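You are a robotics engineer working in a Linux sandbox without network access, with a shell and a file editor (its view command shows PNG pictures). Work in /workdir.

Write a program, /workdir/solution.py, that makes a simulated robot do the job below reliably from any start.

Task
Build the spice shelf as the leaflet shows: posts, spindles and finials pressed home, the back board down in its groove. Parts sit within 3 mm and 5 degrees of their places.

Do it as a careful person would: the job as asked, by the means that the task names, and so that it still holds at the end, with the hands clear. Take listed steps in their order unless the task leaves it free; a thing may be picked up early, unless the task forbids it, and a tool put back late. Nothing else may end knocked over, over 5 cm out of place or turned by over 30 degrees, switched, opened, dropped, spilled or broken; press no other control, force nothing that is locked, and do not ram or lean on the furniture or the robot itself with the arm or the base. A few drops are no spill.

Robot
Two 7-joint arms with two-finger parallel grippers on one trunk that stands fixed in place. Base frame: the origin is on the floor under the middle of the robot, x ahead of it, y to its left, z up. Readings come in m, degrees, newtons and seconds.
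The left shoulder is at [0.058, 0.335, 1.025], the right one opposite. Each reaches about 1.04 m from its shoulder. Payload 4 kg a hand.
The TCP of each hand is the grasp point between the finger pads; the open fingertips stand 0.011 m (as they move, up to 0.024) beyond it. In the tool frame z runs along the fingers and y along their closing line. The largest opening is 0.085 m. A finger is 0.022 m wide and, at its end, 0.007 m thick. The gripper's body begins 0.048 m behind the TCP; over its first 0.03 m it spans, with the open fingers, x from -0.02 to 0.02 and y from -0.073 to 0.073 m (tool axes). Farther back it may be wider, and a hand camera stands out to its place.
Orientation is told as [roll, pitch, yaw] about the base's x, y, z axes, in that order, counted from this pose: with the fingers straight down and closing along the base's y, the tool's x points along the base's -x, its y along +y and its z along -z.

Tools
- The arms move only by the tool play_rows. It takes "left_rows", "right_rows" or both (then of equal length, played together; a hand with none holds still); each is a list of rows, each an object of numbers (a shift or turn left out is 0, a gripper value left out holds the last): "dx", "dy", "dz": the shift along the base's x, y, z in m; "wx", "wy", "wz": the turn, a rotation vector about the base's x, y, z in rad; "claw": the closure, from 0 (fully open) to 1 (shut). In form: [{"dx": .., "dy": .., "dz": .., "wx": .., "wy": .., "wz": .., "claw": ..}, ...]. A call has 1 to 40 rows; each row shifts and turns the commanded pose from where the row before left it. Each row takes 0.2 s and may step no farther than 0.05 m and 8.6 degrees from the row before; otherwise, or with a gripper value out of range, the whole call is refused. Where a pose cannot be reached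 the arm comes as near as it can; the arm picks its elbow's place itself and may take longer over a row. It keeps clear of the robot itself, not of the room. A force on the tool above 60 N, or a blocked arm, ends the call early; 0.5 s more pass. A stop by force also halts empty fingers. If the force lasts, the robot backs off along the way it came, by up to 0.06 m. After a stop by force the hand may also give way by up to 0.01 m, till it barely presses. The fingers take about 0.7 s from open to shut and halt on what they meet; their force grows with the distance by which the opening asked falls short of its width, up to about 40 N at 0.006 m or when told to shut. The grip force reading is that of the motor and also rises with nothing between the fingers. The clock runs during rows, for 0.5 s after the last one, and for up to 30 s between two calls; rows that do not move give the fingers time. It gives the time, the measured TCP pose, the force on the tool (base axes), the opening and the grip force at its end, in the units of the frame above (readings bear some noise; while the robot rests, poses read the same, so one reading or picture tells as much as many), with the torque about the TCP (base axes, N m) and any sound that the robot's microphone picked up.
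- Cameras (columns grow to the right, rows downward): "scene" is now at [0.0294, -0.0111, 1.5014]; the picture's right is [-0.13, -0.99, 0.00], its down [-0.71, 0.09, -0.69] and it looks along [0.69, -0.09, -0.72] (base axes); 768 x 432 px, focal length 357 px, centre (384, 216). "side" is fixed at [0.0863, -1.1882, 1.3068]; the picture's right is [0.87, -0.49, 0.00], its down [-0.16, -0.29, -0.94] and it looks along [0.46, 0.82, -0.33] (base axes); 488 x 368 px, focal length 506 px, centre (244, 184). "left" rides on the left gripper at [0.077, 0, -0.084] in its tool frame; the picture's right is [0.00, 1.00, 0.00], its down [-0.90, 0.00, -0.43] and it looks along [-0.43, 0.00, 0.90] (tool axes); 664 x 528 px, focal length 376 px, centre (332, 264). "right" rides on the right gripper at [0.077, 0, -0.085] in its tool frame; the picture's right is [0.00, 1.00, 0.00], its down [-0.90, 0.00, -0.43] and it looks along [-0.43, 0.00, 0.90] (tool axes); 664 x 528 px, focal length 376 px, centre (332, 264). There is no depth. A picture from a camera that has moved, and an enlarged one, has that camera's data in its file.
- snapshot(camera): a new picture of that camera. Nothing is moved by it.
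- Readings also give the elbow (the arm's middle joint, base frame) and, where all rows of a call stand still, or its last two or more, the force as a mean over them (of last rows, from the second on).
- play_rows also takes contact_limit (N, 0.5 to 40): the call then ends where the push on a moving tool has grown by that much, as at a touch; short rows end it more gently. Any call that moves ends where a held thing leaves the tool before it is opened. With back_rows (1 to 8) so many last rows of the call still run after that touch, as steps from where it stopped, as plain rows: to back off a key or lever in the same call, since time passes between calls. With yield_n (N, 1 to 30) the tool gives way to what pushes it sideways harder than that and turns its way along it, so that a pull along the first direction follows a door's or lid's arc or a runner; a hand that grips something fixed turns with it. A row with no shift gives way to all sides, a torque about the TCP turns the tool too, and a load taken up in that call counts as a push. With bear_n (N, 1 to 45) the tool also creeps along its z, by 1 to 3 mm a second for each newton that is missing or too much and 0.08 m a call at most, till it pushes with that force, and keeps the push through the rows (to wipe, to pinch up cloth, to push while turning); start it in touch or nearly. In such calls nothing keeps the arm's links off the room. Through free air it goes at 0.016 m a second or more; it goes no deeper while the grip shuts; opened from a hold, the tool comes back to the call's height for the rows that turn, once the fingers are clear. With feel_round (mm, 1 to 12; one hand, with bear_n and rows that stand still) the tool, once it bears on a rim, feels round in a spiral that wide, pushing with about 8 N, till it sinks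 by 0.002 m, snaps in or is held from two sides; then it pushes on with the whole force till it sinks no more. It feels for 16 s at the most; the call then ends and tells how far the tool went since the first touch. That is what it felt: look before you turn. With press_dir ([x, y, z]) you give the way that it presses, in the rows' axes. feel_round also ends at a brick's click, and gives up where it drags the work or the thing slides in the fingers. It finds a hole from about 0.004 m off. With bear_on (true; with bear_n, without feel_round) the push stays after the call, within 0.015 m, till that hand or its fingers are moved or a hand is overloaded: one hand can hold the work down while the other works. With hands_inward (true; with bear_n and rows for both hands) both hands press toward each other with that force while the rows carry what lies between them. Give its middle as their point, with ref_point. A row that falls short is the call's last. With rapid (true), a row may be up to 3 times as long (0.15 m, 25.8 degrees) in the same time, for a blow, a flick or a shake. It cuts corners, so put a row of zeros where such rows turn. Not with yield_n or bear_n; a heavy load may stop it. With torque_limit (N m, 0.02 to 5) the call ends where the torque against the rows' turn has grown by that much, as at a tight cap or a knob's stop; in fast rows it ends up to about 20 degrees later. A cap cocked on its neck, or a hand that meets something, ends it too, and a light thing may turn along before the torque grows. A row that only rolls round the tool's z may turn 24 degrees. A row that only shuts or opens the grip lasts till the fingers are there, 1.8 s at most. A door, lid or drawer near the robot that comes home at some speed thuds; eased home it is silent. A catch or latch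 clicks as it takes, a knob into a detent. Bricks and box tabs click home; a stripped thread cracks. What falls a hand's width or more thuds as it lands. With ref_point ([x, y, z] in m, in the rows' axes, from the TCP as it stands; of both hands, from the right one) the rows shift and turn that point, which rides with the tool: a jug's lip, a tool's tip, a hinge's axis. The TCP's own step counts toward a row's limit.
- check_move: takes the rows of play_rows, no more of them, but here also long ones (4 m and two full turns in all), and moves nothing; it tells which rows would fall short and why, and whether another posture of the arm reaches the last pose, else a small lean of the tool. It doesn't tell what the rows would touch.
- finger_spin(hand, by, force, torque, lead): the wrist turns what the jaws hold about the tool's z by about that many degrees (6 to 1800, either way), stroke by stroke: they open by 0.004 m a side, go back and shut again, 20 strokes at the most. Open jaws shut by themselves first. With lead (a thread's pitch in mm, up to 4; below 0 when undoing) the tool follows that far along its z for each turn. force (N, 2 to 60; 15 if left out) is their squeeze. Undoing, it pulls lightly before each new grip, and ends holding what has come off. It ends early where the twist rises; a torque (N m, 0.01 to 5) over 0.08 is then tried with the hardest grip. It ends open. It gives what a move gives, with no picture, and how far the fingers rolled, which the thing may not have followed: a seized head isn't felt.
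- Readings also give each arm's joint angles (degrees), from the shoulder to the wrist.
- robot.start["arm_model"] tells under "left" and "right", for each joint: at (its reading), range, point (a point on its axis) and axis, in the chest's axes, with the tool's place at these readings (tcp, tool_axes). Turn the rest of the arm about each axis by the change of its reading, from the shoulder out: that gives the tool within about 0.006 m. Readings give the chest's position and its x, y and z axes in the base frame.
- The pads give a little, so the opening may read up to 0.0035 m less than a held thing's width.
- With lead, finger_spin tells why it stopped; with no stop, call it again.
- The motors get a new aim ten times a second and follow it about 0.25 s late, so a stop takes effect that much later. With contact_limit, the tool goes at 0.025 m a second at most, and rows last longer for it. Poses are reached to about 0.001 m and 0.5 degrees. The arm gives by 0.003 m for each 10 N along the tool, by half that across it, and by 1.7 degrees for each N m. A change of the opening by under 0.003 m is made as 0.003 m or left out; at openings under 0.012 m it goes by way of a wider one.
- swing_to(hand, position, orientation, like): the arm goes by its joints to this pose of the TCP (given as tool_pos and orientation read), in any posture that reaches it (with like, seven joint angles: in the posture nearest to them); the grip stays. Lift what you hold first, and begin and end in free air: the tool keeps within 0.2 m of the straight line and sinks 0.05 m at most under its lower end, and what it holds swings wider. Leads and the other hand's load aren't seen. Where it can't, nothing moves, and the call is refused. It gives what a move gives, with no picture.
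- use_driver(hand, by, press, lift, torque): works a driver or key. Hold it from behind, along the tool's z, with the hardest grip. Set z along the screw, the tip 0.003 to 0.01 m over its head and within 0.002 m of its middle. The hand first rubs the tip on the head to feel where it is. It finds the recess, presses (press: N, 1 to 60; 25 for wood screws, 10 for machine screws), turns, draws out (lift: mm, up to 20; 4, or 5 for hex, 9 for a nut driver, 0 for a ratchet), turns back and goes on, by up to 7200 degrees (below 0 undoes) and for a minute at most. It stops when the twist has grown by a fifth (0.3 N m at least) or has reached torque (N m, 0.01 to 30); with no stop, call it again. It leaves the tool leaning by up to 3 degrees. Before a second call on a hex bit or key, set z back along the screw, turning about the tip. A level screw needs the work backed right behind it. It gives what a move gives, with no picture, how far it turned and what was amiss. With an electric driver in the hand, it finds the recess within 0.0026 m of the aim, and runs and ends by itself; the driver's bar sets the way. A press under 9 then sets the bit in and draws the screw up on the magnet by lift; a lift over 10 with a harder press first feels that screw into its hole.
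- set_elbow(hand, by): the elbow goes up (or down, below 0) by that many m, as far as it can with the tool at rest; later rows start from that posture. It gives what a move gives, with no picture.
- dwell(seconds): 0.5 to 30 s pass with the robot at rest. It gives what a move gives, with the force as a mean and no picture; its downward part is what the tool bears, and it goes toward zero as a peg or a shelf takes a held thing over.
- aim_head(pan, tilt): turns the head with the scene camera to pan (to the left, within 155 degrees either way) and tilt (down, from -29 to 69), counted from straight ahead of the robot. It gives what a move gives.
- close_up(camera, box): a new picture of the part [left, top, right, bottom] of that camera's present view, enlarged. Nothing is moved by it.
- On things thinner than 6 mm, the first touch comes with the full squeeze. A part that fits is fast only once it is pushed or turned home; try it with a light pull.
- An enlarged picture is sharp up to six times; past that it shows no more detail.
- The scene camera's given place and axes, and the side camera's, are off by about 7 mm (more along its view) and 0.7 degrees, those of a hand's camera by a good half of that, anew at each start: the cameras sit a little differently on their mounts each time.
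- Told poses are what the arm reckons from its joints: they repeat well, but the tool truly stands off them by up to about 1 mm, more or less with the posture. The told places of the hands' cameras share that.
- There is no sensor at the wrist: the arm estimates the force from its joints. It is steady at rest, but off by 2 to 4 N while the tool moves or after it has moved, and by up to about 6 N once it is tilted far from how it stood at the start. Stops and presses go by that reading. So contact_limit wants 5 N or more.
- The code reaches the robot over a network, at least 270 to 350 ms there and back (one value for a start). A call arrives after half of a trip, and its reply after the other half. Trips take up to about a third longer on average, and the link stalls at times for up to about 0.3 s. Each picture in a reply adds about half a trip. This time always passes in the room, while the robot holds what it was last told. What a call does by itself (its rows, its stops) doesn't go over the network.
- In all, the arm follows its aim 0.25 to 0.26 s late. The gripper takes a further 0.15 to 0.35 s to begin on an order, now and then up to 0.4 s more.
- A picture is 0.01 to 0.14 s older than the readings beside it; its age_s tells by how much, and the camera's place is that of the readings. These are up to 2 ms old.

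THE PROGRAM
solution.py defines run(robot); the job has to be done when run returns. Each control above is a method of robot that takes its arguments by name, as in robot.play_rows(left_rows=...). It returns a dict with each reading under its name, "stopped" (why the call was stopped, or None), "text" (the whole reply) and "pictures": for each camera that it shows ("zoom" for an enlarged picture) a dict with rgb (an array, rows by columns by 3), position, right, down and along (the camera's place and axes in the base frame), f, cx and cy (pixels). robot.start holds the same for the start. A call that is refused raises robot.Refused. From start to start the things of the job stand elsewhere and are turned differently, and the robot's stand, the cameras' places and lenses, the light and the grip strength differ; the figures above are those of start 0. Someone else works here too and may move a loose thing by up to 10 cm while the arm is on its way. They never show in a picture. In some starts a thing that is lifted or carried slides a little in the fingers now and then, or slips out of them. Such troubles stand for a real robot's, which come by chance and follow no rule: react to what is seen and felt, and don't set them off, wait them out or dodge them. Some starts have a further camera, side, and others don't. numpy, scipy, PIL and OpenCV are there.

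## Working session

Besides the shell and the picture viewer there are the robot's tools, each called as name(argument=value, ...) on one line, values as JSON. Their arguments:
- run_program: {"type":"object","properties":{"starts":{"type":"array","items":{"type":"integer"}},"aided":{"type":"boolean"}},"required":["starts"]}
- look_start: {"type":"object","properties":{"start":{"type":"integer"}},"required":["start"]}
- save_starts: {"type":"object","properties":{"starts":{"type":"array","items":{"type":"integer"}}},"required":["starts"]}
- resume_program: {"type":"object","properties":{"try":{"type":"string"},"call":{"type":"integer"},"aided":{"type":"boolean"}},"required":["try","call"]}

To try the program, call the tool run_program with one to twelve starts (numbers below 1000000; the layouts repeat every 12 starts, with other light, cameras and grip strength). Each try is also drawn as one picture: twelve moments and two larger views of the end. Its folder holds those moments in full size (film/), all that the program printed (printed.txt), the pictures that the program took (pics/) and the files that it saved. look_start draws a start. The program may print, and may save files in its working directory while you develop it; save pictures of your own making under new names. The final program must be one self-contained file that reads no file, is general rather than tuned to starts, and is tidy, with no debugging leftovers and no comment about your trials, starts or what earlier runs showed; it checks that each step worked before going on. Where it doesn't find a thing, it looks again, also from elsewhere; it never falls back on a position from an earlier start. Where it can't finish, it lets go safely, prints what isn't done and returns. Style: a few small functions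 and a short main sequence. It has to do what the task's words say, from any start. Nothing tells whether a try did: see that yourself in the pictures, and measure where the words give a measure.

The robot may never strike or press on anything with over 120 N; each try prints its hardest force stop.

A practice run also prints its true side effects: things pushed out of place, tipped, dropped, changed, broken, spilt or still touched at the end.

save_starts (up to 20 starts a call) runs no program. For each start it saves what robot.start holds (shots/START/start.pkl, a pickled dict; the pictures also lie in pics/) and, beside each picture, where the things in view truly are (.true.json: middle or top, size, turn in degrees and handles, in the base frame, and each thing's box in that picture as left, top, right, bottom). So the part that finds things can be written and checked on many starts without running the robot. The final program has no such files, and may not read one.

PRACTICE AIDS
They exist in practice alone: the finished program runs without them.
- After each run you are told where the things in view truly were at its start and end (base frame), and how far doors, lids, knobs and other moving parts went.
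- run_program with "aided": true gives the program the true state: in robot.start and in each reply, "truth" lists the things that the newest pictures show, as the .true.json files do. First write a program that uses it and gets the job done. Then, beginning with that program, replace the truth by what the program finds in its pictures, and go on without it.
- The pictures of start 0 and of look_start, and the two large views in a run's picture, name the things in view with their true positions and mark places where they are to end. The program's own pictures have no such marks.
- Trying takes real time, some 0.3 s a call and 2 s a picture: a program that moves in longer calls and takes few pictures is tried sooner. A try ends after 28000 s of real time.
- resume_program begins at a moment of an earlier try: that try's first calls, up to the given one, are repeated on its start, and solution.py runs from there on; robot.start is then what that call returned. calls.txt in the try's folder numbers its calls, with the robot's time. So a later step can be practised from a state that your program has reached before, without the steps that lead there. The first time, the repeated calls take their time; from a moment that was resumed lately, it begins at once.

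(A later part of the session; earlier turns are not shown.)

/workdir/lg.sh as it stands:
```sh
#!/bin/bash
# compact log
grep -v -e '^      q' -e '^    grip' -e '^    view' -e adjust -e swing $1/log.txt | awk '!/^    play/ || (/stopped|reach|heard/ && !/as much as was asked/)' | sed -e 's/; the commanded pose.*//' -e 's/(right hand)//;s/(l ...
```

```bash
cd /workdir; cat src/f_steps.py
```

```text
# ---------------------------------------------------------------- the bench

class Unfinished(Exception):
    """A step can't be done."""


class Dropped(Exception):
    """The part has left the fingers."""


LOOKOUTS = [np.array([x, y, TRAY]) for x, y in ((-0.01, -0.3), (-0.19, -0.2), (-0.19, 0.1), (-0.01, 0), (-0.01, 0.3),
                                                  (-0.19, 0.38), (-0.12, -0.48), (0.1, -0.2), (0.1, 0.2))]


class Bench:
    """The two arms, and what is known of the parts."""

    def __init__(self, robot):
        _, kit = match_kit(View(robot.start["pictures"]["scene"]), 0.77)
        self.arms, self.busy = [Arm(robot, side, kit) for side in ("left", "right")], None
        self.rail, self.board = Part(RAIL, frame(p=RAIL_REST)), Part(BOARD, frame(p=BOARD_REST))
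        self.parts = [self.rail, self.board] + [Part(SPINDLE, SPINDLE.standing(p)) for p in SPINDLE_RESTS]
        for arm in self.arms:
            arm.swing(arm.rest)

    def others(self, part):
        return [other for other in self.parts if other is not part]

    def loose(self, kind):
        return [part for part in self.parts if part.kind is kind and not part.built]

    def use(self, arm):
        """Sends the other arm aside, and gauges this one's camera at its first use."""
        if self.busy not in (None, arm):
            self.travel(self.busy, self.busy.rest)
        self.busy = arm
        if arm and arm.tray_tint is None:
            self.calibrate(arm)

    def travel(self, arm, target, load=None, hold=None):
        balls = hand_balls(arm.width)
        if load:
            balls = np.r_[balls, np.pad(apply(hold, load.kind.points), ((0, 0), (0, 1)))]
        poses = way(arm, target, balls, self.others(load))
        arm.play(poses + poses[-1:] * 2)
        if load and (arm.width < 0.004 or "left the tool" in arm.reading["text"]):
            raise Dropped

    def viewpoint(self, arm, point, distance):
        """The cost and the pose of the best look straight down on a point."""
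        poses = np.array([sighting(point, leaning(arm.bearing(point) + swing, tilt), distance)
                          for tilt in (25, 32, 40, 48) for swing in (0, -30, 30, -60, 60)])
        costs = arm.strain(poses) + 0.1 * np.arange(len(poses))
        costs[room(poses, hand_balls(OPEN), self.parts) < 0.012] = np.inf
        return costs.min(), poses[costs.argmin()]

    def look_down(self, point, distance):
        """Brings an open hand's camera over a point; the arm, or None if neither gets there."""
        costs = [self.viewpoint(arm, point, distance)[0] + 1.5 * (arm is not self.busy)
                 + 3 * np.linalg.norm(point - arm.shoulder) for arm in self.arms]
        if not np.isfinite(min(costs)):
            return None
        arm = self.arms[int(np.argmin(costs))]
        self.use(arm)
        self.travel(arm, self.viewpoint(arm, point, distance)[1])
        arm.grip(OPEN) if arm.width < 0.08 else None
        return arm

    def calibrate(self, arm):
        """Finds the kit and the camera's mount exactly, from the shelf's holes seen from three sides."""
        point, sightings = np.array([-0.045, 0.03 * arm.sign, 0]), []
        for swing, tilt, distance in ((0, 22, 0.27), (75, 25, 0.21), (-75, 25, 0.21)):
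            self.travel(arm, sighting(point, leaning(arm.bearing(point) + swing, tilt), distance))
            view = arm.look()
            if not sightings:
                arm.kit = arm.kit @ match_holes(view)
                view.pose = inverse(arm.kit) @ view.told
                tray = grid((-0.095, -0.15), (-0.07, 0.15), TRAY, 0.003)
                arm.tray_tint = np.median(view.sample(view.project(tray), tints(view.rgb))[view.shows(tray)], 0)[1:]
            sightings.append((view, *find_holes(view, HOLES, HOLE_RADII, 0.014)))
            arm.adjust(sightings)
        arm.adjust(sightings, [(view, PAD_CORNER * (1, side, 1), np.median(
            [find_pad(each, CAMERA @ arm.mount, side) for each, _, _ in sightings], 0)) for side in (1, -1)])
        for other in self.arms:
            if other.tray_tint is None:
                other.kit = arm.kit

    def evidence(self, view, kind, sought=None):
        evidence = Evidence(view, kind)
        for part in self.others(sought):
            if part.kind is kind:
                evidence.blank(part.pose)
        return evidence

    def search(self, kind, near, count=1):
        """Looks over the bench, beginning near a point, till it knows of so many loose parts of a kind."""
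        for point in [near] + sorted(LOOKOUTS, key=lambda point: np.linalg.norm(point - near)):
            if len(self.loose(kind)) >= count:
                return
            arm = self.look_down(point, 0.3) if point is near or np.linalg.norm(point - near) > 0.05 else None
            if arm:
                view = arm.look()
                for each in {kind, FINIAL, POST}:
                    self.parts += [Part(each, pose) for pose in detect(self.evidence(view, each))]
        if len(self.loose(kind)) < count:
            raise Unfinished(f"a {kind.name} can't be found")

    def locate(self, part, view):
        """Updates a part's pose from a picture, or forgets a part that isn't there."""
        evidence = self.evidence(view, part.kind, part)
        if evidence.accepts(pose := evidence.refine(part.pose)):
            part.pose = pose
        elif poses := detect(evidence):
            part.pose = min(poses, key=lambda T: np.linalg.norm(T[:3, 3] - part.pose[:3, 3]))
        else:
            self.parts.remove(part)
        return part in self.parts

    def staging(self, part, seat):
        """Free places on the tray where a part can be laid, each with the cost of building it in from there."""
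        kind, others = part.kind, self.others(part)
        spots = np.array([frame(p=p) for p in grid((-0.1, -0.37), (0.11, 0.38), TRAY + 0.045, 0.01).reshape(-1, 3)])
        ring = np.array([np.r_[r * heading(a) - 0.039 * Z, 0] for a in range(0, 360, 15) for r in (0.01, 0.02, 0.03, 0.04)])
        free = spots[room(spots, ring, others) > 0.0055][:, :3, 3] - 0.045 * Z
        goals = []
        for arm in self.arms:
            spot = min(free, key=lambda p: abs(np.linalg.norm(p - arm.shoulder) - 0.65) + 0.3 * abs(p[1] - part.pose[1, 3]))
            for swing in range(-90, 91, 30):
                pose = kind.lying(spot, arm.bearing(spot) + 180 + swing)
                goals.append((pose, Plan(arm, Part(kind, pose), side_holds(kind), [(seat, 0)], others).cost))
        return [goal for goal in goals if np.isfinite(goal[1])]

    def direct(self, parts, holds, seat):
        return cheapest(Plan(arm, part, holds, [(seat, 0.5 * (arm is not self.busy))], self.others(part))
                        for arm in self.arms for part in parts)

    def plan(self, kind, seat):
        """How to build in one of the loose parts, or else how to lay one so that this can be done."""
        parts = sorted(self.loose(kind), key=lambda part: abs(part.pose[1, 3] - seat[1, 3]))[:2]
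        plan = self.direct(parts, side_holds(kind), seat)
        if plan is None or plan.cost > 8:
            plans = [plan] if plan else []
            for part in parts:
                goals = [(pose, cost + 1) for pose, cost in self.staging(part, seat)]
                plans += [Plan(arm, part, holds, goals, self.others(part))
                          for arm in self.arms for holds in (side_holds(kind), end_holds(kind))]
            plan = cheapest(plans)
        if plan is None:
            raise Unfinished(f"no {kind.name} can be gripped")
        return plan

    def approach(self, plan):
        """Brings the hand over a part and gives a picture from there."""
        showplan(plan) #dev
        self.use(plan.arm)
        plan.arm.grip(plan.holds.opening)
        self.travel(plan.arm, shifted(plan.pick, 0.05 * Z))
        return plan.arm.look()


def take(plan):
    """Grips a part where it has last been seen. Gives its pose in the tool's frame, or None."""
    arm, part = plan.arm, plan.part
    shift, upright = part.middle - part.kind.middle(plan.start), isinstance(part.kind, Turned) and part.pose[2, 2] > 0.9
    tool = shifted(plan.pick, shift) if upright else part.pose @ inverse(plan.start) @ plan.pick
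    print('  shift', mm(shift), np.degrees(rotvec(tool[:3, :3] @ plan.pick[:3, :3].T)).round(1)) #dev
    if np.linalg.norm(shift) > 0.005 or part.pose[:3, 2] @ plan.start[:3, 2] < 0.98:
        return None
    arm.move(shifted(tool, 0.03 * Z), speed=0.1)
    if arm.move(tool, contact_limit=10):
        arm.grip(0)
        if abs(arm.width - plan.holds.width) < 0.003:
            planned, seen = inverse(plan.pick) @ plan.start, inverse(arm.pose) @ part.pose
            hold = shifted(planned, (part.kind.middle(seen) - part.kind.middle(planned)) * (1, 0, 1))
            print('  took', round(arm.width * 1e3, 1), mm(hold[:3, 3])) #dev
            return hold
    let_go(plan)
    return None


def let_go(plan):
    plan.arm.grip(plan.holds.opening)
    plan.arm.move(plan.arm.within_reach(shifted(plan.arm.pose, 0.045 * Z)), speed=0.1)


def placing(plan, hold):
    """The tool's pose that has the held part at its goal."""
    return plan.place @ inverse(plan.pick) @ plan.start @ inverse(hold) if False else \
        frame(plan.place[:3, :3] @ inverse(plan.pick)[:3, :3] @ plan.start[:3, :3], plan.goal[:3, 3]) @ inverse(hold)


# ---------------------------------------------------------------- posts, spindles and finials

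def lay(bench, plan, hold):
    arm, part, tool = plan.arm, plan.part, placing(plan, hold)
    bench.travel(arm, shifted(tool, 0.015 * Z), part, hold)
    arm.move(tool, contact_limit=6)
    part.pose = plan.goal
    let_go(plan)


def overlook(tool, point):
    """A pose over the tool's, as far back as it takes for the camera to see a point past the fingers."""
    for back in np.arange(0.015, 0.09, 0.005):
        pose = shifted(tool, 0.025 * Z - back * unit(tool[:3, 0] * (1, 1, 0)))
        seen = apply(inverse(pose @ CAMERA), point)
        if seen[1] < -0.1 * seen[2]:
            break
    return pose


def press(bench, plan, hold):
    """Sets a held part on its place and presses it till it snaps home."""
    arm, part = plan.arm, plan.part
    arm.look() #dev
    bench.travel(arm, overlook(placing(plan, hold), plan.goal[:3, 3] + part.kind.pin * Z), part, hold)
    view = arm.look()
    note(hold=hold, kind=part.kind.name) #dev
    tool = placing(plan, hold)
    holes, pixels = find_holes(view, HOLES, HOLE_RADII, 0.004)
    if len(holes):
        error = apply(fit_holes(view, holes, pixels, [0.003, 0.003, 0.0007, 0, 0, 0.002]), plan.goal[:3, 3]) - plan.goal[:3, 3]
        print('  holes', len(holes), mm(error)) #dev
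        tool = shifted(tool, error)
    arm.move(shifted(tool, 0.025 * Z), shifted(tool, 0.017 * Z), speed=0.07)
    arm.heard = ""
    arm.move(shifted(tool, -0.008 * Z), contact_limit=7)
    print('  touch', mm(arm.pose[:3, 3] - tool[:3, 3])) #dev
    if arm.pose[2, 3] > tool[2, 3] + 0.004:
        arm.call([{}] * 10, bear_n=28, feel_round=4, press_dir=[0, 0, -1])
        arm.base_aim = arm.base_pose
        show(arm, '    feel') #dev
    if "snap" not in arm.heard:
        arm.probe(-0.04 * Z, 28)
    print('  pressed', mm(arm.pose[:3, 3] - tool[:3, 3]), 'snap' in arm.heard) #dev
    arm.look() #dev
    part.built, part.pose = True, plan.goal
    let_go(plan)


def fit_turned(bench, kind, point):
    """Finds a post, spindle or finial and presses it home at a point."""
    seat, near = kind.standing(point), LOOKOUTS[0]
    for _ in range(12):
        bench.search(kind, near)
        plan = bench.plan(kind, seat)
        near = plan.part.middle * (1, 1, 0)
        hold = take(plan) if bench.locate(plan.part, bench.approach(plan)) else None
        try:
            if hold is not None and plan.goal is seat:
                return press(bench, plan, hold)
            if hold is not None:
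                lay(bench, plan, hold)
        except Dropped:
            print('DROPPED', mm(plan.arm.pose[:3, 3])) #dev
            bench.parts.remove(plan.part)
            near = plan.arm.pose[:3, 3] * (1, 1, 0)
    raise Unfinished(f"a {kind.name} won't go in")


# ---------------------------------------------------------------- the rail

def locate_rail(view, pose, slack):
    holes, pixels = find_holes(view, apply(pose, RAIL_HOLES), RAIL_RADII, 0.012)
    print('  rail holes', len(holes)) #dev
    return fit_holes(view, holes, pixels, slack) @ pose if len(holes) > 1 else None


def fit_rail(bench):
    rail = bench.rail
    plan = bench.direct([rail], strip_holds(RAIL_THICKNESS / 2, 0.02, 0.034, (0.007, 0.009)), frame(p=RAIL_HOME))
    arm, view = plan.arm, bench.approach(plan)
    rail.pose = locate_rail(view, rail.pose, [0.01, 0.01, 0.0007, 0, 0, 0.03])
    evidence = Evidence(view, SPINDLE)
    poses = [(part.pose, evidence.refine(part.pose)) for part in bench.parts if part.kind is SPINDLE and view.shows(part.middle, 40)]
    errors = [(seen - pose)[:3, 3] for pose, seen in poses if evidence.accepts(seen)]
    print('  spindles', mm(errors).tolist()) #dev
    hold = take(plan)
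    tool = shifted(placing(plan, hold), np.median(errors, 0))
    bench.travel(arm, shifted(tool, 0.035 * Z), rail, hold)
    seen = locate_rail(arm.look(), arm.pose @ hold, [0.001, 0.005, 0.003, 0.02, 0, 0.002])
    print('  in hand', mm((seen - arm.pose @ hold)[:3, 3]), np.degrees(rotvec(seen[:3, :3])).round(2)) #dev
    arm.move(shifted(tool, 0.027 * Z), speed=0.05)
    arm.move(shifted(tool, -0.01 * Z), contact_limit=10)
    print('  touch', mm(arm.pose[:3, 3] - tool[:3, 3])) #dev
    arm.look() #dev
    rail.built, rail.pose = True, plan.goal
    let_go(plan)
    arm.look() #dev


# ---------------------------------------------------------------- the back board

def fit_board(bench):
    board = bench.board
    evidence = Evidence(bench.look_down(np.array([0.05, 0, 0.03]), 0.3).look(), BOARD)
    board.pose = evidence.refine(board.pose)
    evidence.accepts(board.pose)
    print('  board', mm(board.pose[:3, 3]), np.degrees(rotvec(board.pose[:3, :3])).round(2)) #dev
    standing = board.pose
    for lean in np.radians([0, 9, 10, 11, 12.5]):
        board.pose = pivoted(standing, -lean * Y, standing[:3, 3] + 0.03 * Z)
        plan = bench.direct([board], strip_holds(0.078, 0.008, 0.036, (0.016,)), frame(p=BOARD_HOME))
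        if plan:
            break
    arm = plan.arm
    bench.approach(plan)
    hold = take(plan)
    arm.move(shifted(arm.pose, 0.035 * board.pose[:3, 2]), speed=0.05)
    flat = frame(p=(0.02, 0, 0)) @ inverse(hold)
    bench.travel(arm, shifted(flat, 0.015 * Z), board, hold)
    arm.move(shifted(flat, 0.012 * Z))
    arm.probe(-0.03 * Z, 10)
    print('  flat', mm(arm.pose[:3, 3] - flat[:3, 3])) #dev
    hold = shifted(inverse(arm.pose) @ shifted(arm.pose @ hold, -Z * (arm.pose @ hold)[2, 3]), 0)
    corner = np.array([0.0335, 0.165, 0])

    def tipped(shift, lean, pitch):
        return shifted(pivoted(frame(p=BOARD_HOME * (1, 1, 0)), np.radians([-pitch, -lean, 0]), corner), shift) @ inverse(hold)

    arm.move(shifted(arm.pose, 0.012 * Z), tipped((0.003, -0.012, 0.008), 6, 2.5), speed=0.05)
    arm.move(tipped((0.003, -0.012, -0.003), 6, 2.5), tipped((-0.004, -0.012, -0.0035), 6, 2.5),
             tipped((-0.002, -0.012, -0.004), 6, 2.5), speed=0.01, loaded=True)
    arm.probe(0.027 * Y, 7)
    dy = (arm.aim - tipped((0, 0, 0), 6, 2.5))[1, 3]
    print('  wall', mm(dy)) #dev
    arm.move(*(tipped((-0.002, dy + 0.001, -0.004), 6, pitch) for pitch in np.linspace(2.5, 0, 8)),
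             *(tipped((0, dy, -0.004), lean, 0) for lean in (4, 2, 0)), speed=0.01, loaded=True)
    arm.probe(-0.02 * Z, 15)
    print('  depth', mm((arm.pose @ hold)[:3, 3]), np.degrees(rotvec((arm.pose @ hold)[:3, :3])).round(2)) #dev
    arm.look() #dev
    board.built, board.pose = True, plan.goal
    let_go(plan)
    arm.look() #dev
```

```bash
cd /workdir; ls runs | tail -20; ls runs/011_start6; for d in runs/011_*; do echo == $d; ./lg.sh $d | cut -c1-900 | head -30; done | head -c 14000
```

```text
009_start0
009_start1
009_start10
009_start11
009_start2
009_start3
009_start4
009_start5
009_start6
009_start7
009_start8
009_start9
010_start0
010_start1
010_start3
010_start5
011_start0
011_start1
011_start6
011_start7
calls.txt
film
film.png
log.txt
pics
printed.txt
solution.py
v
== runs/011_start0
FOUND finial [-30. -240.2 -7.2] [0. 0. 1.];FOUND post [58.4 -231.5 -8. ] [-0.74 0.67 0. ];FOUND post [107.2 -348.1 -8. ] [0.51 -0.86 0. ];FOUND finial [-204.3 -106.7 -20. ] [0.77 -0.63 0. ]
PLAN post right direct w20 cost 5.0 part [58. -232. -8.] [-0.74 0.67 0. ] ; pick p[36 -212 7] tilt 50 az -42 cam az -42 | place p[-35 147 54] tilt 40 az 100 cam az -80 ; shift [-0.1 -0.1 0. ] [-0. 0. 0.2]; took 19.4 [28.5 0. 57.8]; holes 2 [-0. -0.1 0.1]; touch [0.4 0.3 1.2]; pressed [0.1 1. -3.8] True
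PLAN post right relay w20 cost 7.4 part [107. -348. -8.] [0.51 -0.86 0. ] ; pick p[108 -350 10] tilt 30 az -59 cam az -59 | place p[-90 -322 10] tilt 30 az -102 cam az -102 ; shift [-9.5 -5.3 0. ] [0. -0. -0.1]
PLAN post right relay w20 cost 7.3 part [98. -353. -8.] [0.51 -0.86 0. ] ; pick p[99 -356 10] tilt 30 az -59 cam az -59 | place p[-89 -338 10] tilt 30 az 77 cam az 77 ; shift [-0.1 0.2 0. ] [-0. 0. -0.1]; took 19.8 [-39.4 0. -2. ]
PLAN post right direct w20 cost 3.2 part [-90. -340. -8.] [0.23 0.97 0. ] ; pick p[-87 -328 10] tilt 30 az -103 cam az 77 | place p[-54 -153 36] tilt 60 az -30 cam az -30 ; shift [-7.9 2.2 0. ] [0. -0. -0.9]
PLAN post right direct w20 cost 3.2 part [-98. -338. -8.] [0.25 0.97 0. ] ; pick p[-95 -326 10] tilt 30 az -104 cam az 76 | place p[-54 -153 36] tilt 60 az -30 cam az -30 ; shift [-0.2 0.2 0. ] [-0. -0. 0.2]; took 19.8 [-30.6 0. 38.3]; holes 5 [0.3 -0.4 0. ]; touch [0.1 -0.3 1.7]; pressed [1.8 -1. -6.1] True
PLAN spindle right direct w14 cost 0.9 part [-40. 232. 16.] [0. 0. 1.] ; pick p[-42 228 26] tilt 20 az 60 cam az 60 | place p[-42 -118 32] tilt 20 az -30 cam az -30 ; shift [0.4 0.1 0. ] [0. 0. 0.]; took 12.9 [-10.2 0. 39.7]; holes 5 [0.3 -0.7 -0.1]; touch [0.3 0.1 1.2]; pressed [-0.3 0. -0.6] True
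PLAN spindle right direct w14 cost 0.9 part [-40. 278. 16.] [0. 0. 1.] ; pick p[-43 275 26] tilt 20 az 40 cam az 40 | place p[-42 -79 32] tilt 20 az -20 cam az -20 ; shift [0.5 -0.2 0. ] [0. 0. 0.]; took 12.5 [-10.6 -0. 39.9]; holes 4 [0.1 -0.6 -0.2]; touch [0.1 -0.2 1.4]; pressed [-0.3 -0.3 -0.3] True
PLAN spindle right direct w14 cost 1.2 part [35. 255. 16.] [0. 0. 1.] ; pick p[30 252 25] tilt 30 az 30 cam az 30 | place p[-44 -38 31] tilt 30 az -20 cam az -20 ; shift [0.4 -0.4 0. ] [0. 0. 0.]; took 12.9 [-15.6 0. 37.6]; holes 4 [-0.2 -0.8 0.2]; touch [0.2 0.3 0.8]; pressed [-0.1 0.3 -0.6] True
PLAN spindle right direct w14 cost 1.2 part [-40. 324. 16.] [0. 0. 1.] ; pick p[-44 320 25] tilt 30 az 40 cam az 40 | place p[-44 2 31] tilt 30 az -20 cam az -20 ; shift [0.4 -0. 0. ] [0. 0. 0.]; took 12.5 [-14.8 0. 37.7]; holes 4 [-0.1 -0.8 0. ]; touch [0.7 -0.3 6.9]; feel r t 251.6 p [-45.4 1.9 30.6] F [1.3 -0.3 0.8] w 12.5 the right tool went since the first touch: [-0.0023, 0.0005, -0.0014] heard: snap stopped in row 10 : it sank and bears again, or is held fro; pressed [-1.6 0.7 -0.4] True
PLAN spindle left direct w14 cost 1.4 part [35. 347. 16.] [0. 0. 1.] ; pick p[31 348 26] tilt 20 az -20 cam az -20 | place p[-42 42 32] tilt 20 az -30 cam az -30 ; shift [1.7 0.1 0. ] [0. 0. 0.]; took 12.5 [-10.6 -0. 40. ]; holes 3 [-0.1 0. -0.2]; touch [-0.2 -0.1 1.5]; pressed [0.3 -0.2 -0.1] True
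PLAN spindle left direct w14 cost 0.7 part [-40. 370. 16.] [0. 0. 1.] ; pick p[-42 370 26] tilt 10 az -10 cam az -10 | place p[-40 81 32] tilt 10 az -40 cam az -40 ; shift [1.4 0.6 0. ] [0. 0. 0.]; took 12.5 [-5.1 -0. 41.2]; holes 2 [0.2 0.2 -0.2]; touch [0.3 -0. 1.3]; pressed [0.3 -0.2 -0.1] True
PLAN spindle left direct w14 cost 0.7 part [35. 301. 16.] [0. 0. 1.] ; pick p[33 301 26] tilt 10 az -10 cam az -10 | place p[-39 122 32] tilt 10 az -70 cam az -70 ; shift [1.2 0.2 0. ] [0. 0. 0.]; took 12.5 [-5.5 0. 41.7]; holes 1 [1.4 0.5 -0. ]; play l t 348.7 p [-38.5 142.3 85.8] F [-4.9 2.9 5.1] w 12.5 stops so far: 1, the hardest at 71 N stopped in row 4 : the force on the tool passed its limit at 71 N (the readings are from after the sto; touch [-1.4 19.7 52.7]; feel l t 367.3 p [-35.3 142.6 86.4] F [-0.4 -1.6 4.8] w 12.5 the left tool went since the first touch: [0.0008, -0.0001, 0.0005] heard: pop stops so far: 1, the hardest at 71 N; pressed [-0.2 16.6 37.6] True
PLAN rail right direct w20 cost 2.1 part [-110. 0. 0.] [0. 0. 1.] ; pick p[-110 0 14] tilt 0 az 0 cam az 90 | place p[-38 0 66] tilt 0 az 0 cam az 90 ; rail holes 7; spindles [[11.8, -7.9, -0.0]]; shift [10.2 -8. -0.1] [0. 0. -0.3]
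Traceback (most recent call last):; File "solution.py", line 1126, in run; fit_rail(b); ~~~~~~~~^^^; File "solution.py", line 1030, in fit_rail; tool = shifted(placing(plan, hold), np.median(errors, 0)); ~~~~~~~^^^^^^^^^^^^; File "solution.py", line 940, in placing; frame(plan.place[:3, :3] @ inverse(plan.pick)[:3, :3] @ plan.start[:3, :3], plan.goal[:3, 3]) @ inverse(hold); ~~~~~~~^^^^^^; File "solution.py", line 63, in inverse; return frame(T[:3, :3].T, -T[:3, :3].T @ T[:3, 3]); ~^^^^^^^^;TypeError: 'NoneType' object is not subscriptable;;
== runs/011_start1
FOUND finial [-134.3 -265.5 -7.2] [0. 0. 1.];FOUND finial [15.5 -223.2 -7.2] [0. 0. 1.];FOUND post [69.5 -228.5 -8. ] [0.79 -0.61 0. ];FOUND post [117.1 -380.4 -8. ] [-0.11 0.99 0. ]
PLAN post right direct w20 cost 6.7 part [117. -380. -8.] [-0.11 0.99 0. ] ; pick p[112 -370 12] tilt 31 az -67 cam az 91 | place p[-54 149 35] tilt 60 az 40 cam az 40 ; shift [0.2 0.6 0. ] [-0. -0. 0.1]; took 19.2 [-27.6 0. 40.2]; holes 5 [-0.4 -0.1 0.1]; touch [0.9 0.3 1.3]; pressed [2.2 1.7 -4.4] True
PLAN post right relay w20 cost 6.8 part [70. -228. -8.] [0.79 -0.61 0. ] ; pick p[77 -234 11] tilt 10 az -38 cam az -38 | place p[-71 -221 11] tilt 10 az 97 cam az 97 ; shift [-6.6 -8.1 0. ] [0. 0. -0.]
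PLAN post right relay w20 cost 7.0 part [63. -237. -8.] [0.79 -0.61 0. ] ; pick p[75 -246 11] tilt 10 az -38 cam az -38 | place p[-72 -215 11] tilt 10 az 97 cam az 97 ; shift [-0.2 0. 0. ] [-0. 0. 0.1]; took 19.5 [-50.9 -0. 10.4]
PLAN post right direct w20 cost 3.2 part [-70. -230. -8.] [-0.13 0.99 0. ] ; pick p[-72 -218 10] tilt 30 az -83 cam az 97 | place p[-55 -156 36] tilt 60 az -20 cam az -20 ; shift [14.7 2.1 0. ] [0. 0. 0.6]
PLAN post right direct w20 cost 3.2 part [-55. -228. -8.] [-0.14 0.99 0. ] ; pick p[-57 -216 10] tilt 30 az -82 cam az 98 | place p[-55 -156 36] tilt 60 az -20 cam az -20 ; shift [-0.2 -0.4 0. ] [-0. -0. -0.2]; took 19.5 [-30.3 0. 38.6]; holes 5 [0.1 -0.1 0.1]; touch [0.2 -0.5 1.1]; pressed [1.9 -0.2 -14.2] True
PLAN spindle right direct w14 cost 1.2 part [-40. 232. 16.] [0. 0. 1.] ; pick p[-42 226 25] tilt 30 az 70 cam az 70 | place p[-44 -118 31] tilt 30 az -20 cam az -20 ; shift [-0.5 0.1 0. ] [0. 0. 0.]; took 12.3 [-15.6 0. 37.9]; holes 4 [0.4 -0.3 0. ]; touch [-0. 0.1 -0.2]; pressed [-0. 0.1 -0.2] True
PLAN spindle right direct w14 cost 1.3 part [-40. 278. 16.] [0. 0. 1.] ; pick p[-44 274 25] tilt 30 az 40 cam az 40 | place p[-44 -78 31] tilt 30 az -20 cam az -20 ; shift [-0.3 0.1 0. ] [0. 0. 0.]; took 12.3 [-15.1 0. 37.9]; holes 4 [0. 0.1 -0.2]; touch [0.4 0.1 1.2]; pressed [-0. 0. -0.5] True
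PLAN spindle left direct w14 cost 1.3 part [35. 255. 16.] [0. 0. 1.] ; pick p[33 254 26] tilt 10 az 30 cam az 30 | place p[-40 -39 32] tilt 10 az -40 cam az -40 ; shift [-1.5 5.8 0. ] [0. 0. 0.]
PLAN spindle left direct w14 cost 0.7 part [34. 261. 16.] [0. 0. 1.] ; pick p[32 260 26] tilt 10 az 39 cam az 39 | place p[-40 -39 32] tilt 10 az -40 cam az -40 
PLAN spindle left direct w14 cost 0.7 part [-40. 324. 16.] [0. 0. 1.] ; pick p[-42 323 26] tilt 10 az 30 cam az 30 | place p[-40 -39 32] tilt 10 az -40 cam az -40 ; shift [-1.7 5.8 0. ] [0. 0. 0.]
PLAN spindle left direct w14 cost 0.7 part [35. 301. 16.] [0. 0. 1.] ; pick p[33 300 26] tilt 10 az 30 cam az 30 | place p[-40 -39 32] tilt 10 az -40 cam az -40 ; shift [-1.4 6.2 0. ] [0. 0. 0.]
PLAN spindle left direct w14 cost 0.7 part [34. 307. 16.] [0. 0. 1.] ; pick p[32 306 26] tilt 10 az 34 cam az 34 | place p[-40 -39 32] tilt 10 az -40 cam az -40 
PLAN spindle left direct w14 cost 0.7 part [35. 347. 16.] [0. 0. 1.] ; pick p[33 347 26] tilt 10 az -0 cam az -0 | place p[-40 -39 32] tilt 10 az -40 cam az -40 
PLAN spindle left direct w14 cost 0.7 part [-42. 330. 16.] [0. 0. 1.] ; pick p[-43 328 26] tilt 10 az 39 cam az 39 | place p[-40 -39 32] tilt 10 az -40 cam az -40 ; shift [0.6 0. 0. ] [0. 0. 0.]; took 12.3 [-5.6 0. 41. ]; holes 5 [-0.3 0.3 0.2]; touch [0. -0.2 0.9]; pressed [0. -0.1 -0.5] True
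PLAN spindle left direct w14 cost 0.7 part [-40. 370. 16.] [0. 0. 1.] ; pick p[-42 370 26] tilt 10 az -0 cam az -0 | place p[-40 1 32] tilt 10 az -40 cam az -40 
PLAN spindle left direct w14 cost 0.7 part [-40. 284. 16.] [0. 0. 1.] ; pick p[-42 284 26] tilt 10 az -0 cam az -0 | place p[-40 1 32] tilt 10 az -40 cam az -40 ; shift [-1.2 0. -0. ] [0. 0. 0.]; took 12.9 [-5.4 -0. 41.7]; holes 4 [-0.3 0.2 0. ]; touch [0.2 0. 1.1]; pressed [1.4 -1.1 -6.8] True
Traceback (most recent call last):; File "solution.py", line 1125, in run; fit_turned(b, SPINDLE, h); ~~~~~~~~~~^^^^^^^^^^^^^^^; File "solution.py", line 997, in fit_turned; plan = bench.plan(kind, seat); File "solution.py", line 900, in plan; raise Unfinished(f"no {kind.name} can be gripped");<run_path>.Unfinished: no spindle can be gripped;;
== runs/011_start6
FOUND finial [-130.3 -220.5 -7.2] [0. 0. 1.];FOUND finial [-92.7 -230.4 -7.2] [0. 0. 1.];FOUND post [121. -200.5 -8. ] [0.9 -0.43 0. ];FOUND post [41.3 -383. -8. ] [0.99 0.16 0. ]
PLAN post right relay w76 cost 7.9 part [41. -383. -8.] [0.99 0.16 0. ] ; pick p[47 -386 1] tilt 10 az -81 cam az -81 | place p[-65 -365 0] tilt 0 az 0 cam az -1 ; shift [0.1 0.2 0. ] [-0. -0. 0.3]; took 76.0 [-5.6 38. 8.8]
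PLAN post right direct w20 cost 3.2 part [-70. -370. -8.] [0.02 1. 0. ] ; pick p[-70 -358 10] tilt 30 az -91 cam az 89 | place p[-52 150 36] tilt 60 az 40 cam az 40 ; shift [-8.3 1.1 0. ] [0. -0. 0.1]
PLAN post right direct w20 cost 3.1 part [-78. -369. -8.] [0.02 1. 0. ] ; pick p[-78 -357 10] tilt 30 az -91 cam az 89 | place p[-52 150 36] tilt 60 az 40 cam az 40 ; shift [-0.1 -0.2 0. ] [-0. 0. -0.1]; took 19.2 [-29.4 0. 37.9]; holes 5 [-0.5 0.2 -0. ]; touch [-0.2 0.2 0.8]; play r t 97.8 p [-49.3 153.7 20.5] F [-5.9 -5.9 23. ] w 18.8 heard: snap; pressed [3.1 3.2 -14.9] True
PLAN post right relay w20 cost 10.9 part [121. -200. -8.] [0.9 -0.43 0. ] ; pick p[136 -212 13] tilt 22 az -0 cam az -29 | place p[-82 -281 13] tilt 20 az 96 cam az 96 ; shift [-4.5 -8.5 0. ] [0. 0. -0.5]
PLAN post right relay w20 cost 10.1 part [116. -209. -8.] [0.9 -0.44 0. ] ; pick p[126 -218 13] tilt 22 az -1 cam az -30 | place p[-81 -287 13] tilt 20 az 96 cam az 96 ; shift [-0.2 -0.4 0. ] [0. -0. 0.2]; took 19.6 [-50.5 0. 4.3]
PLAN post right direct w20 cost 3.2 part [-80. -300. -8.] [-0.1 1. 0. ] ; pick p[-81 -288 10] tilt 30 az -84 cam az 96 | place p[-56 -159 36] tilt 60 az -10 cam az -10 ; shift [-1.6 -0.3 0. ] [0. -0. -0.3]; took 19.2 [-30.2 -0. 38.4]; holes 5 [-0.6 0.5 -0.4]; touch [0.6 0.5 1.6]; pressed [2.7 0.3 -15.2] True
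PLAN spindle left direct w14 cost 1.4 part [35. 255. 16.] [0. 0. 1.] ; pick p[31 254 26] tilt 20 az 20 cam az 20 | place p[-42 -118 32] tilt 20 az -30 cam az -30 ; shift [-6.3 0.9 -0. ] [0. 0. 0.]
PLAN spindle left direct w14 cost 0.9 part [29. 256. 16.] [0. 0. 1.] ; pick p[25 256 26] tilt 20 az 4 cam az 4 | place p[-42 -118 32] tilt 20 az -30 cam az -30 ; shift [-0.6 -0.5 0. ] [0. 0. 0.]; took 12.8 [-9.9 0. 40.3]; holes 5 [2.8 -1.4 1.2]; touch [0.3 -0.9 7.1]; feel l t 224.8 p [-39.9 -117.4 25.7] F [-1.4 -1.6 0.3] w 12.8 the left tool went since the first touch: [-0.0013, 0.0026, -0.0149] heard: snap stopped in row 10 : it sank and bears again, or is held ; pressed [-0.9 1.8 -7.7] True
PLAN spindle left direct w14 cost 0.7 part [-40. 232. 16.] [0. 0. 1.] ; pick p[-42 231 26] tilt 10 az 30 cam az 30 | place p[-40 -79 32] tilt 10 az -40 cam az -40 ; shift [-5.8 -0.8 0. ] [0. 0. 0.]
PLAN spindle left direct w14 cost 0.7 part [-46. 231. 16.] [0. 0. 1.] ; pick p[-48 230 26] tilt 10 az 33 cam az 33 | place p[-40 -79 32] tilt 10 az -40 cam az -40 ; shift [0.3 -0.4 0. ] [0. 0. 0.]; took 12.8 [-5.1 0. 41.3]; holes 6 [1.1 -1.2 0.7]; touch [0.8 0.3 8. ]; feel l t 260.0 p [-38.5 -79.3 30.9] F [-0.5 -0.6 0.4] w 12.4 the left tool went since the first touch: [-0.0008, -0.0002, -0.0095] heard: snap stopped in row 10 : it sank and bears again, or is held ; pressed [0.1 0.6 -2.4] True
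PLAN spindle left direct w14 cost 0.7 part [35. 301. 16.] [0. 0. 1.] ; pick p[33 300 26] tilt 10 az 30 cam az 30 | place p[-40 -39 32] tilt 10 az -40 cam az -40 ; shift [-7.4 1. 0. ] [0. 0. 0.]
PLAN spindle left direct w14 cost 0.7 part [28. 302. 16.] [0. 0. 1.] ; pick p[26 301 26] tilt 10 az 16 cam az 16 | place p[-40 -39 32] tilt 10 az -40 cam az -40 ; shift [-0.4 -0.5 0. ] [0. 0. 0.]; took 12.4 [-5.2 0. 40.8]; holes 5 [-0.1 -2.2 1. ]; touch [0.3 -0.5 8.1]; feel l t 296.4 p [-38.3 -38.4 30. ] F [-1.3 -0.9 -3. ] w 12.4 the left tool went since the first touch: [0.0011, 0.003, -0.011] heard: snap stopped in row 10 : it sank and bears again, or is held fro; pressed [1.3 2.5 -3.1] True
PLAN spindle left direct w14 cost 0.7 part [-40. 278. 16.] [0. 0. 1.] ; pick p[-42 277 26] tilt 10 az 30 cam az 30 | place p[-40 1 32] tilt 10 az -40 cam az -40 ; shift [-7. -0.8 0. ] [0. 0. 0.]
PLAN spindle left direct w14 cost 0.7 part [-47. 277. 16.] [0. 0. 1.] ; pick p[-49 276 26] tilt 10 az 19 cam az 19 | place p[-40 1 32] tilt 10 az -40 cam az -40 ; shift [0.1 -0.5 0. ] [0. 0. 0.]; took 12.4 [-5.4 0. 40.9]; holes 4 [-0.1 -1.3 0.9]; touch [0.5 0.3 0.5]; pressed [1.8 -0.5 -8.2] True
PLAN spindle left direct w14 cost 0.6 part [-40. 324. 16.] [0. 0. 1.] ; pick p[-40 324 27] tilt 0 az 0 cam az 40 | place p[-38 40 33] tilt 0 az 0 cam az -60 ; shift [-7.3 -0.7 0. ] [0. 0. 0.]
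PLAN spindle left direct w14 cost 0.6 part [-47. 323. 16.] [0. 0. 1.] ; pick p[-47 323 27] tilt 0 az 0 cam az 29 | place p[-38 40 33] tilt 0 az 0 cam az -60 ; shift [-0.3 -0.8 -0. ] [0. 0. 0.]; took 12.8 [-0.3 0. 42.3]; holes 3 [-2.3 -1.2 0.2]; touch [0.8 0.4 1. ]; pressed [2.2 -0.8 -10.2] True
PLAN spindle left d
```

View /workdir/runs/011_start6/film.png

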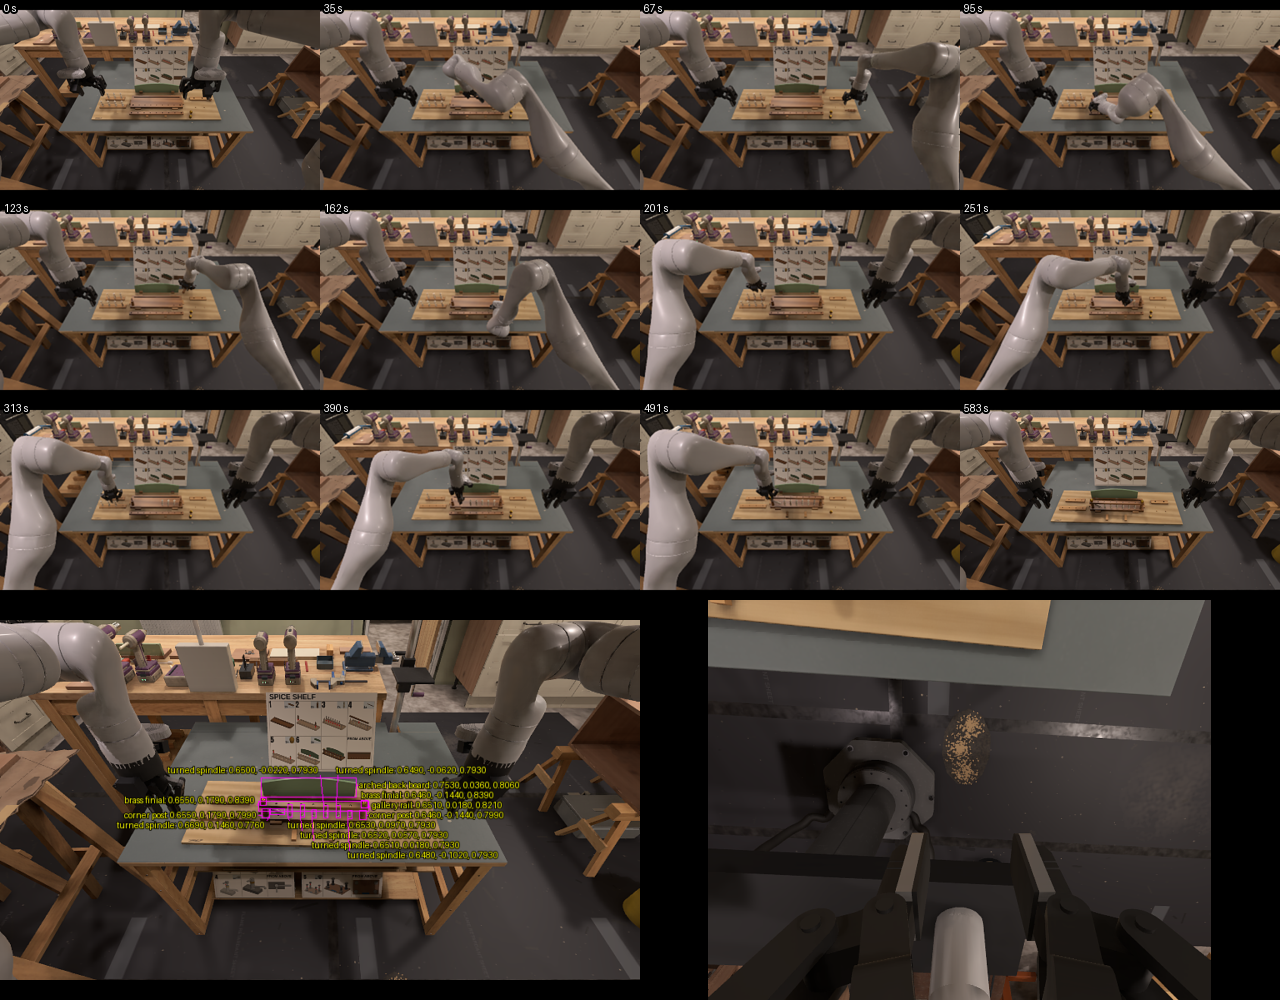

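```bash
cd /workdir; cat tl.py vv.py tplan.py t3.py mont.py; nproc; free -g
```

```text
import pickle,glob,sys
src=''.join(open(f).read() for f in sorted(glob.glob('/workdir/src/[a-z]_*.py')))+open('/workdir/src/dev.py').read()
exec(src)
from PIL import Image
def mkview(d):
    v=View.__new__(View);v.__dict__.update(d);v.rgb=v.rgb.astype(np.float32);return v
def load9(i):
    side,kit,mount,views,T=pickle.load(open(f'/workdir/runs/009_start{i}/views.pkl','rb'))
    out=[]
    for tag,d in views:
        v=mkview(d);v.pose=inverse(kit)@v.told@(np.eye(4) if tag=='scene' else mount);out.append(v)
    return side,kit,mount,out,T
def tile(ims,cols,fn):
    h=max(i.shape[0] for i in ims);w=max(i.shape[1] for i in ims);rows=-(-len(ims)//cols)
    W=np.zeros((h*rows,w*cols,3),np.uint8)
    for k,i in enumerate(ims):
        i=np.clip(i,0,255).astype(np.uint8)
        if i.ndim==2:i=np.dstack([i]*3)
        W[k//cols*h:k//cols*h+i.shape[0],k%cols*w:k%cols*w+i.shape[1]]=i
    Image.fromarray(W).save(fn)
def prep(v,mount,w=.085,tint=None):
    v.hidden=hand_mask(v,v.pose@inverse(CAMERA@mount),w);v.tray_tint=tint;v.scores=[]
def traytint(v):
    P=np.concatenate([grid((-.095,-.15),(-.07,.15),TRAY,.003),grid((-.143,-.15),(-.128,.15),TRAY,.003)])
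    return np.median(v.sample(v.project(P),tints(v.rgb))[v.shows(P)],0)[1:]
def draw(v,kind,T,im,col):
    w,m=covered(v,apply(T,kind.solids));m=(m>.5).astype(np.uint8);e=(cv2.dilate(m,np.ones((3,3),np.uint8))>m);im[w][e]=col
KINDS={'post':POST,'finial':FINIAL,'spindle':SPINDLE,'rail':RAIL,'back board':BOARD}
class Fake:
    def __init__(s,i): s.start=pickle.load(open(f'/workdir/shots/{i}/start.pkl','rb'))
def fakebench(i):
    side,kit,mount,views,T=pickle.load(open(f'/workdir/runs/009_start{i}/views.pkl','rb'))
    b=Bench.__new__(Bench);rb=Fake(i);b.arms=[Arm(rb,s,kit) for s in('left','right')];b.busy=b.arms[side=='right']
    b.rail,b.board=Part(RAIL, frame(p=RAIL_REST)), Part(BOARD, frame(p=BOARD_REST))
    b.parts=[b.rail,b.board]+[Part(SPINDLE,SPINDLE.standing(p)) for p in SPINDLE_RESTS]
    b.parts+=[Part(KINDS[n],P) for n,P in pickle.load(open(f'/workdir/lay/lay{i}.pkl','rb'))]
    return b
exec(open('/workdir/tl.py').read())
def loadv(run,n):
    d,side,kit,mount,pose,w,T=pickle.load(open(f'/workdir/runs/{run}/v/{n:03d}.pkl','rb'))
    v=mkview(d);v.side,v.kit,v.mount,v.tool,v.w,v.T=side,kit,mount,pose,w,T
    return v
if __name__=='__main__':
    cols,scale=int(sys.argv[1]),float(sys.argv[2]);ims=[]
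    for a in sys.argv[3:]:
        run,ns=a.split(':')
        for n in ns.split(','):
            v=loadv(run,int(n));im=cv2.resize(v.rgb.astype(np.uint8),(int(664*scale),int(528*scale)),interpolation=cv2.INTER_AREA)
            cv2.putText(im,f'{run[-7:]}:{n}',(4,14),0,.45,(255,255,0),1);ims.append(im)
    tile(ims,cols,'/workdir/pics/vv.png')
exec(open('/workdir/tl.py').read())
for i in map(int,sys.argv[2:]):
    b=fakebench(i);print('=====',i)
    steps=[(POST,POST.standing(HOLES[k])) for k in (8,0)]+[(SPINDLE,SPINDLE.standing(h)) for h in HOLES[1:8]]+[(None,None)]+[(FINIAL,FINIAL.standing(HOLES[k]+.057*Z)) for k in (8,0)]
    for k,seat in steps:
        if k is None: b.rail.pose=frame(p=RAIL_HOME);continue
        if k.name[0] not in sys.argv[1]:
            p=b.loose(k)[0];p.built=True;p.pose=seat;continue
        for _ in range(3):
            t0=time.time();p=b.plan(k,seat)
            if p is None: print('NO PLAN',k.name);p=b.loose(k)[0];p.built=True;p.pose=seat;break
            print('%.0fs'%(time.time()-t0),k.name[0],p.arm.side[0],'direct' if p.goal is seat else 'relay','w%.0f'%(p.holds.width*1e3),'c%.1f'%p.cost,desc(p.pick),'|',desc(p.place));p.part.pose=p.goal;b.busy=p.arm
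            if p.goal is seat: p.part.built=True;break
exec(open('/workdir/tl.py').read())
for i in (0,1,6,8):
    b=fakebench(i);standing=b.board.pose;print(i)
    for lean in (8,9.5,11,12.5):
        P=pivoted(standing, -np.radians(lean) * Y, standing[:3, 3] + 0.03 * Z)
        out=[]
        for off in (0,.03):
          for up in (0,.05):
            best=min((np.linalg.norm((P@pinch(.078*Z-s*off*Y,s*np.sin(a)*Y-np.cos(a)*Z,X,.008,0,.016))@[0,0,-WRIST_TO_TCP,1]+[0,0,up,0]-np.r_[arm.shoulder,1]),np.degrees(a).round()) for arm,s in zip(b.arms,(-1,1)) for a in np.radians(np.arange(0,66,5)))
            out.append('%.4f@%d'%best)
        print('  ',lean,*out)
import sys
from PIL import Image, ImageDraw
def mont(files,out,cols=2,scale=1.0):
    ims=[Image.open(f).convert('RGB') for f in files]
    ims=[i.resize((int(i.width*scale),int(i.height*scale)),Image.LANCZOS) for i in ims]
    w=max(i.width for i in ims);h=max(i.height for i in ims)
    rows=(len(ims)+cols-1)//cols
    W=Image.new('RGB',(w*cols,h*rows))
    for j,i in enumerate(ims):
        ImageDraw.Draw(i).text((4,2),files[j].split('/')[-1],fill=(255,255,0))
        W.paste(i,((j%cols)*w,(j//cols)*h))
    W.save(out)
if __name__=='__main__':
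    mont(sys.argv[4:],sys.argv[1],int(sys.argv[2]),float(sys.argv[3]))
2
               total        used        free      shared  buff/cache   available
Mem:               3           0           3           0           0           3
Swap:              0           0           0
```

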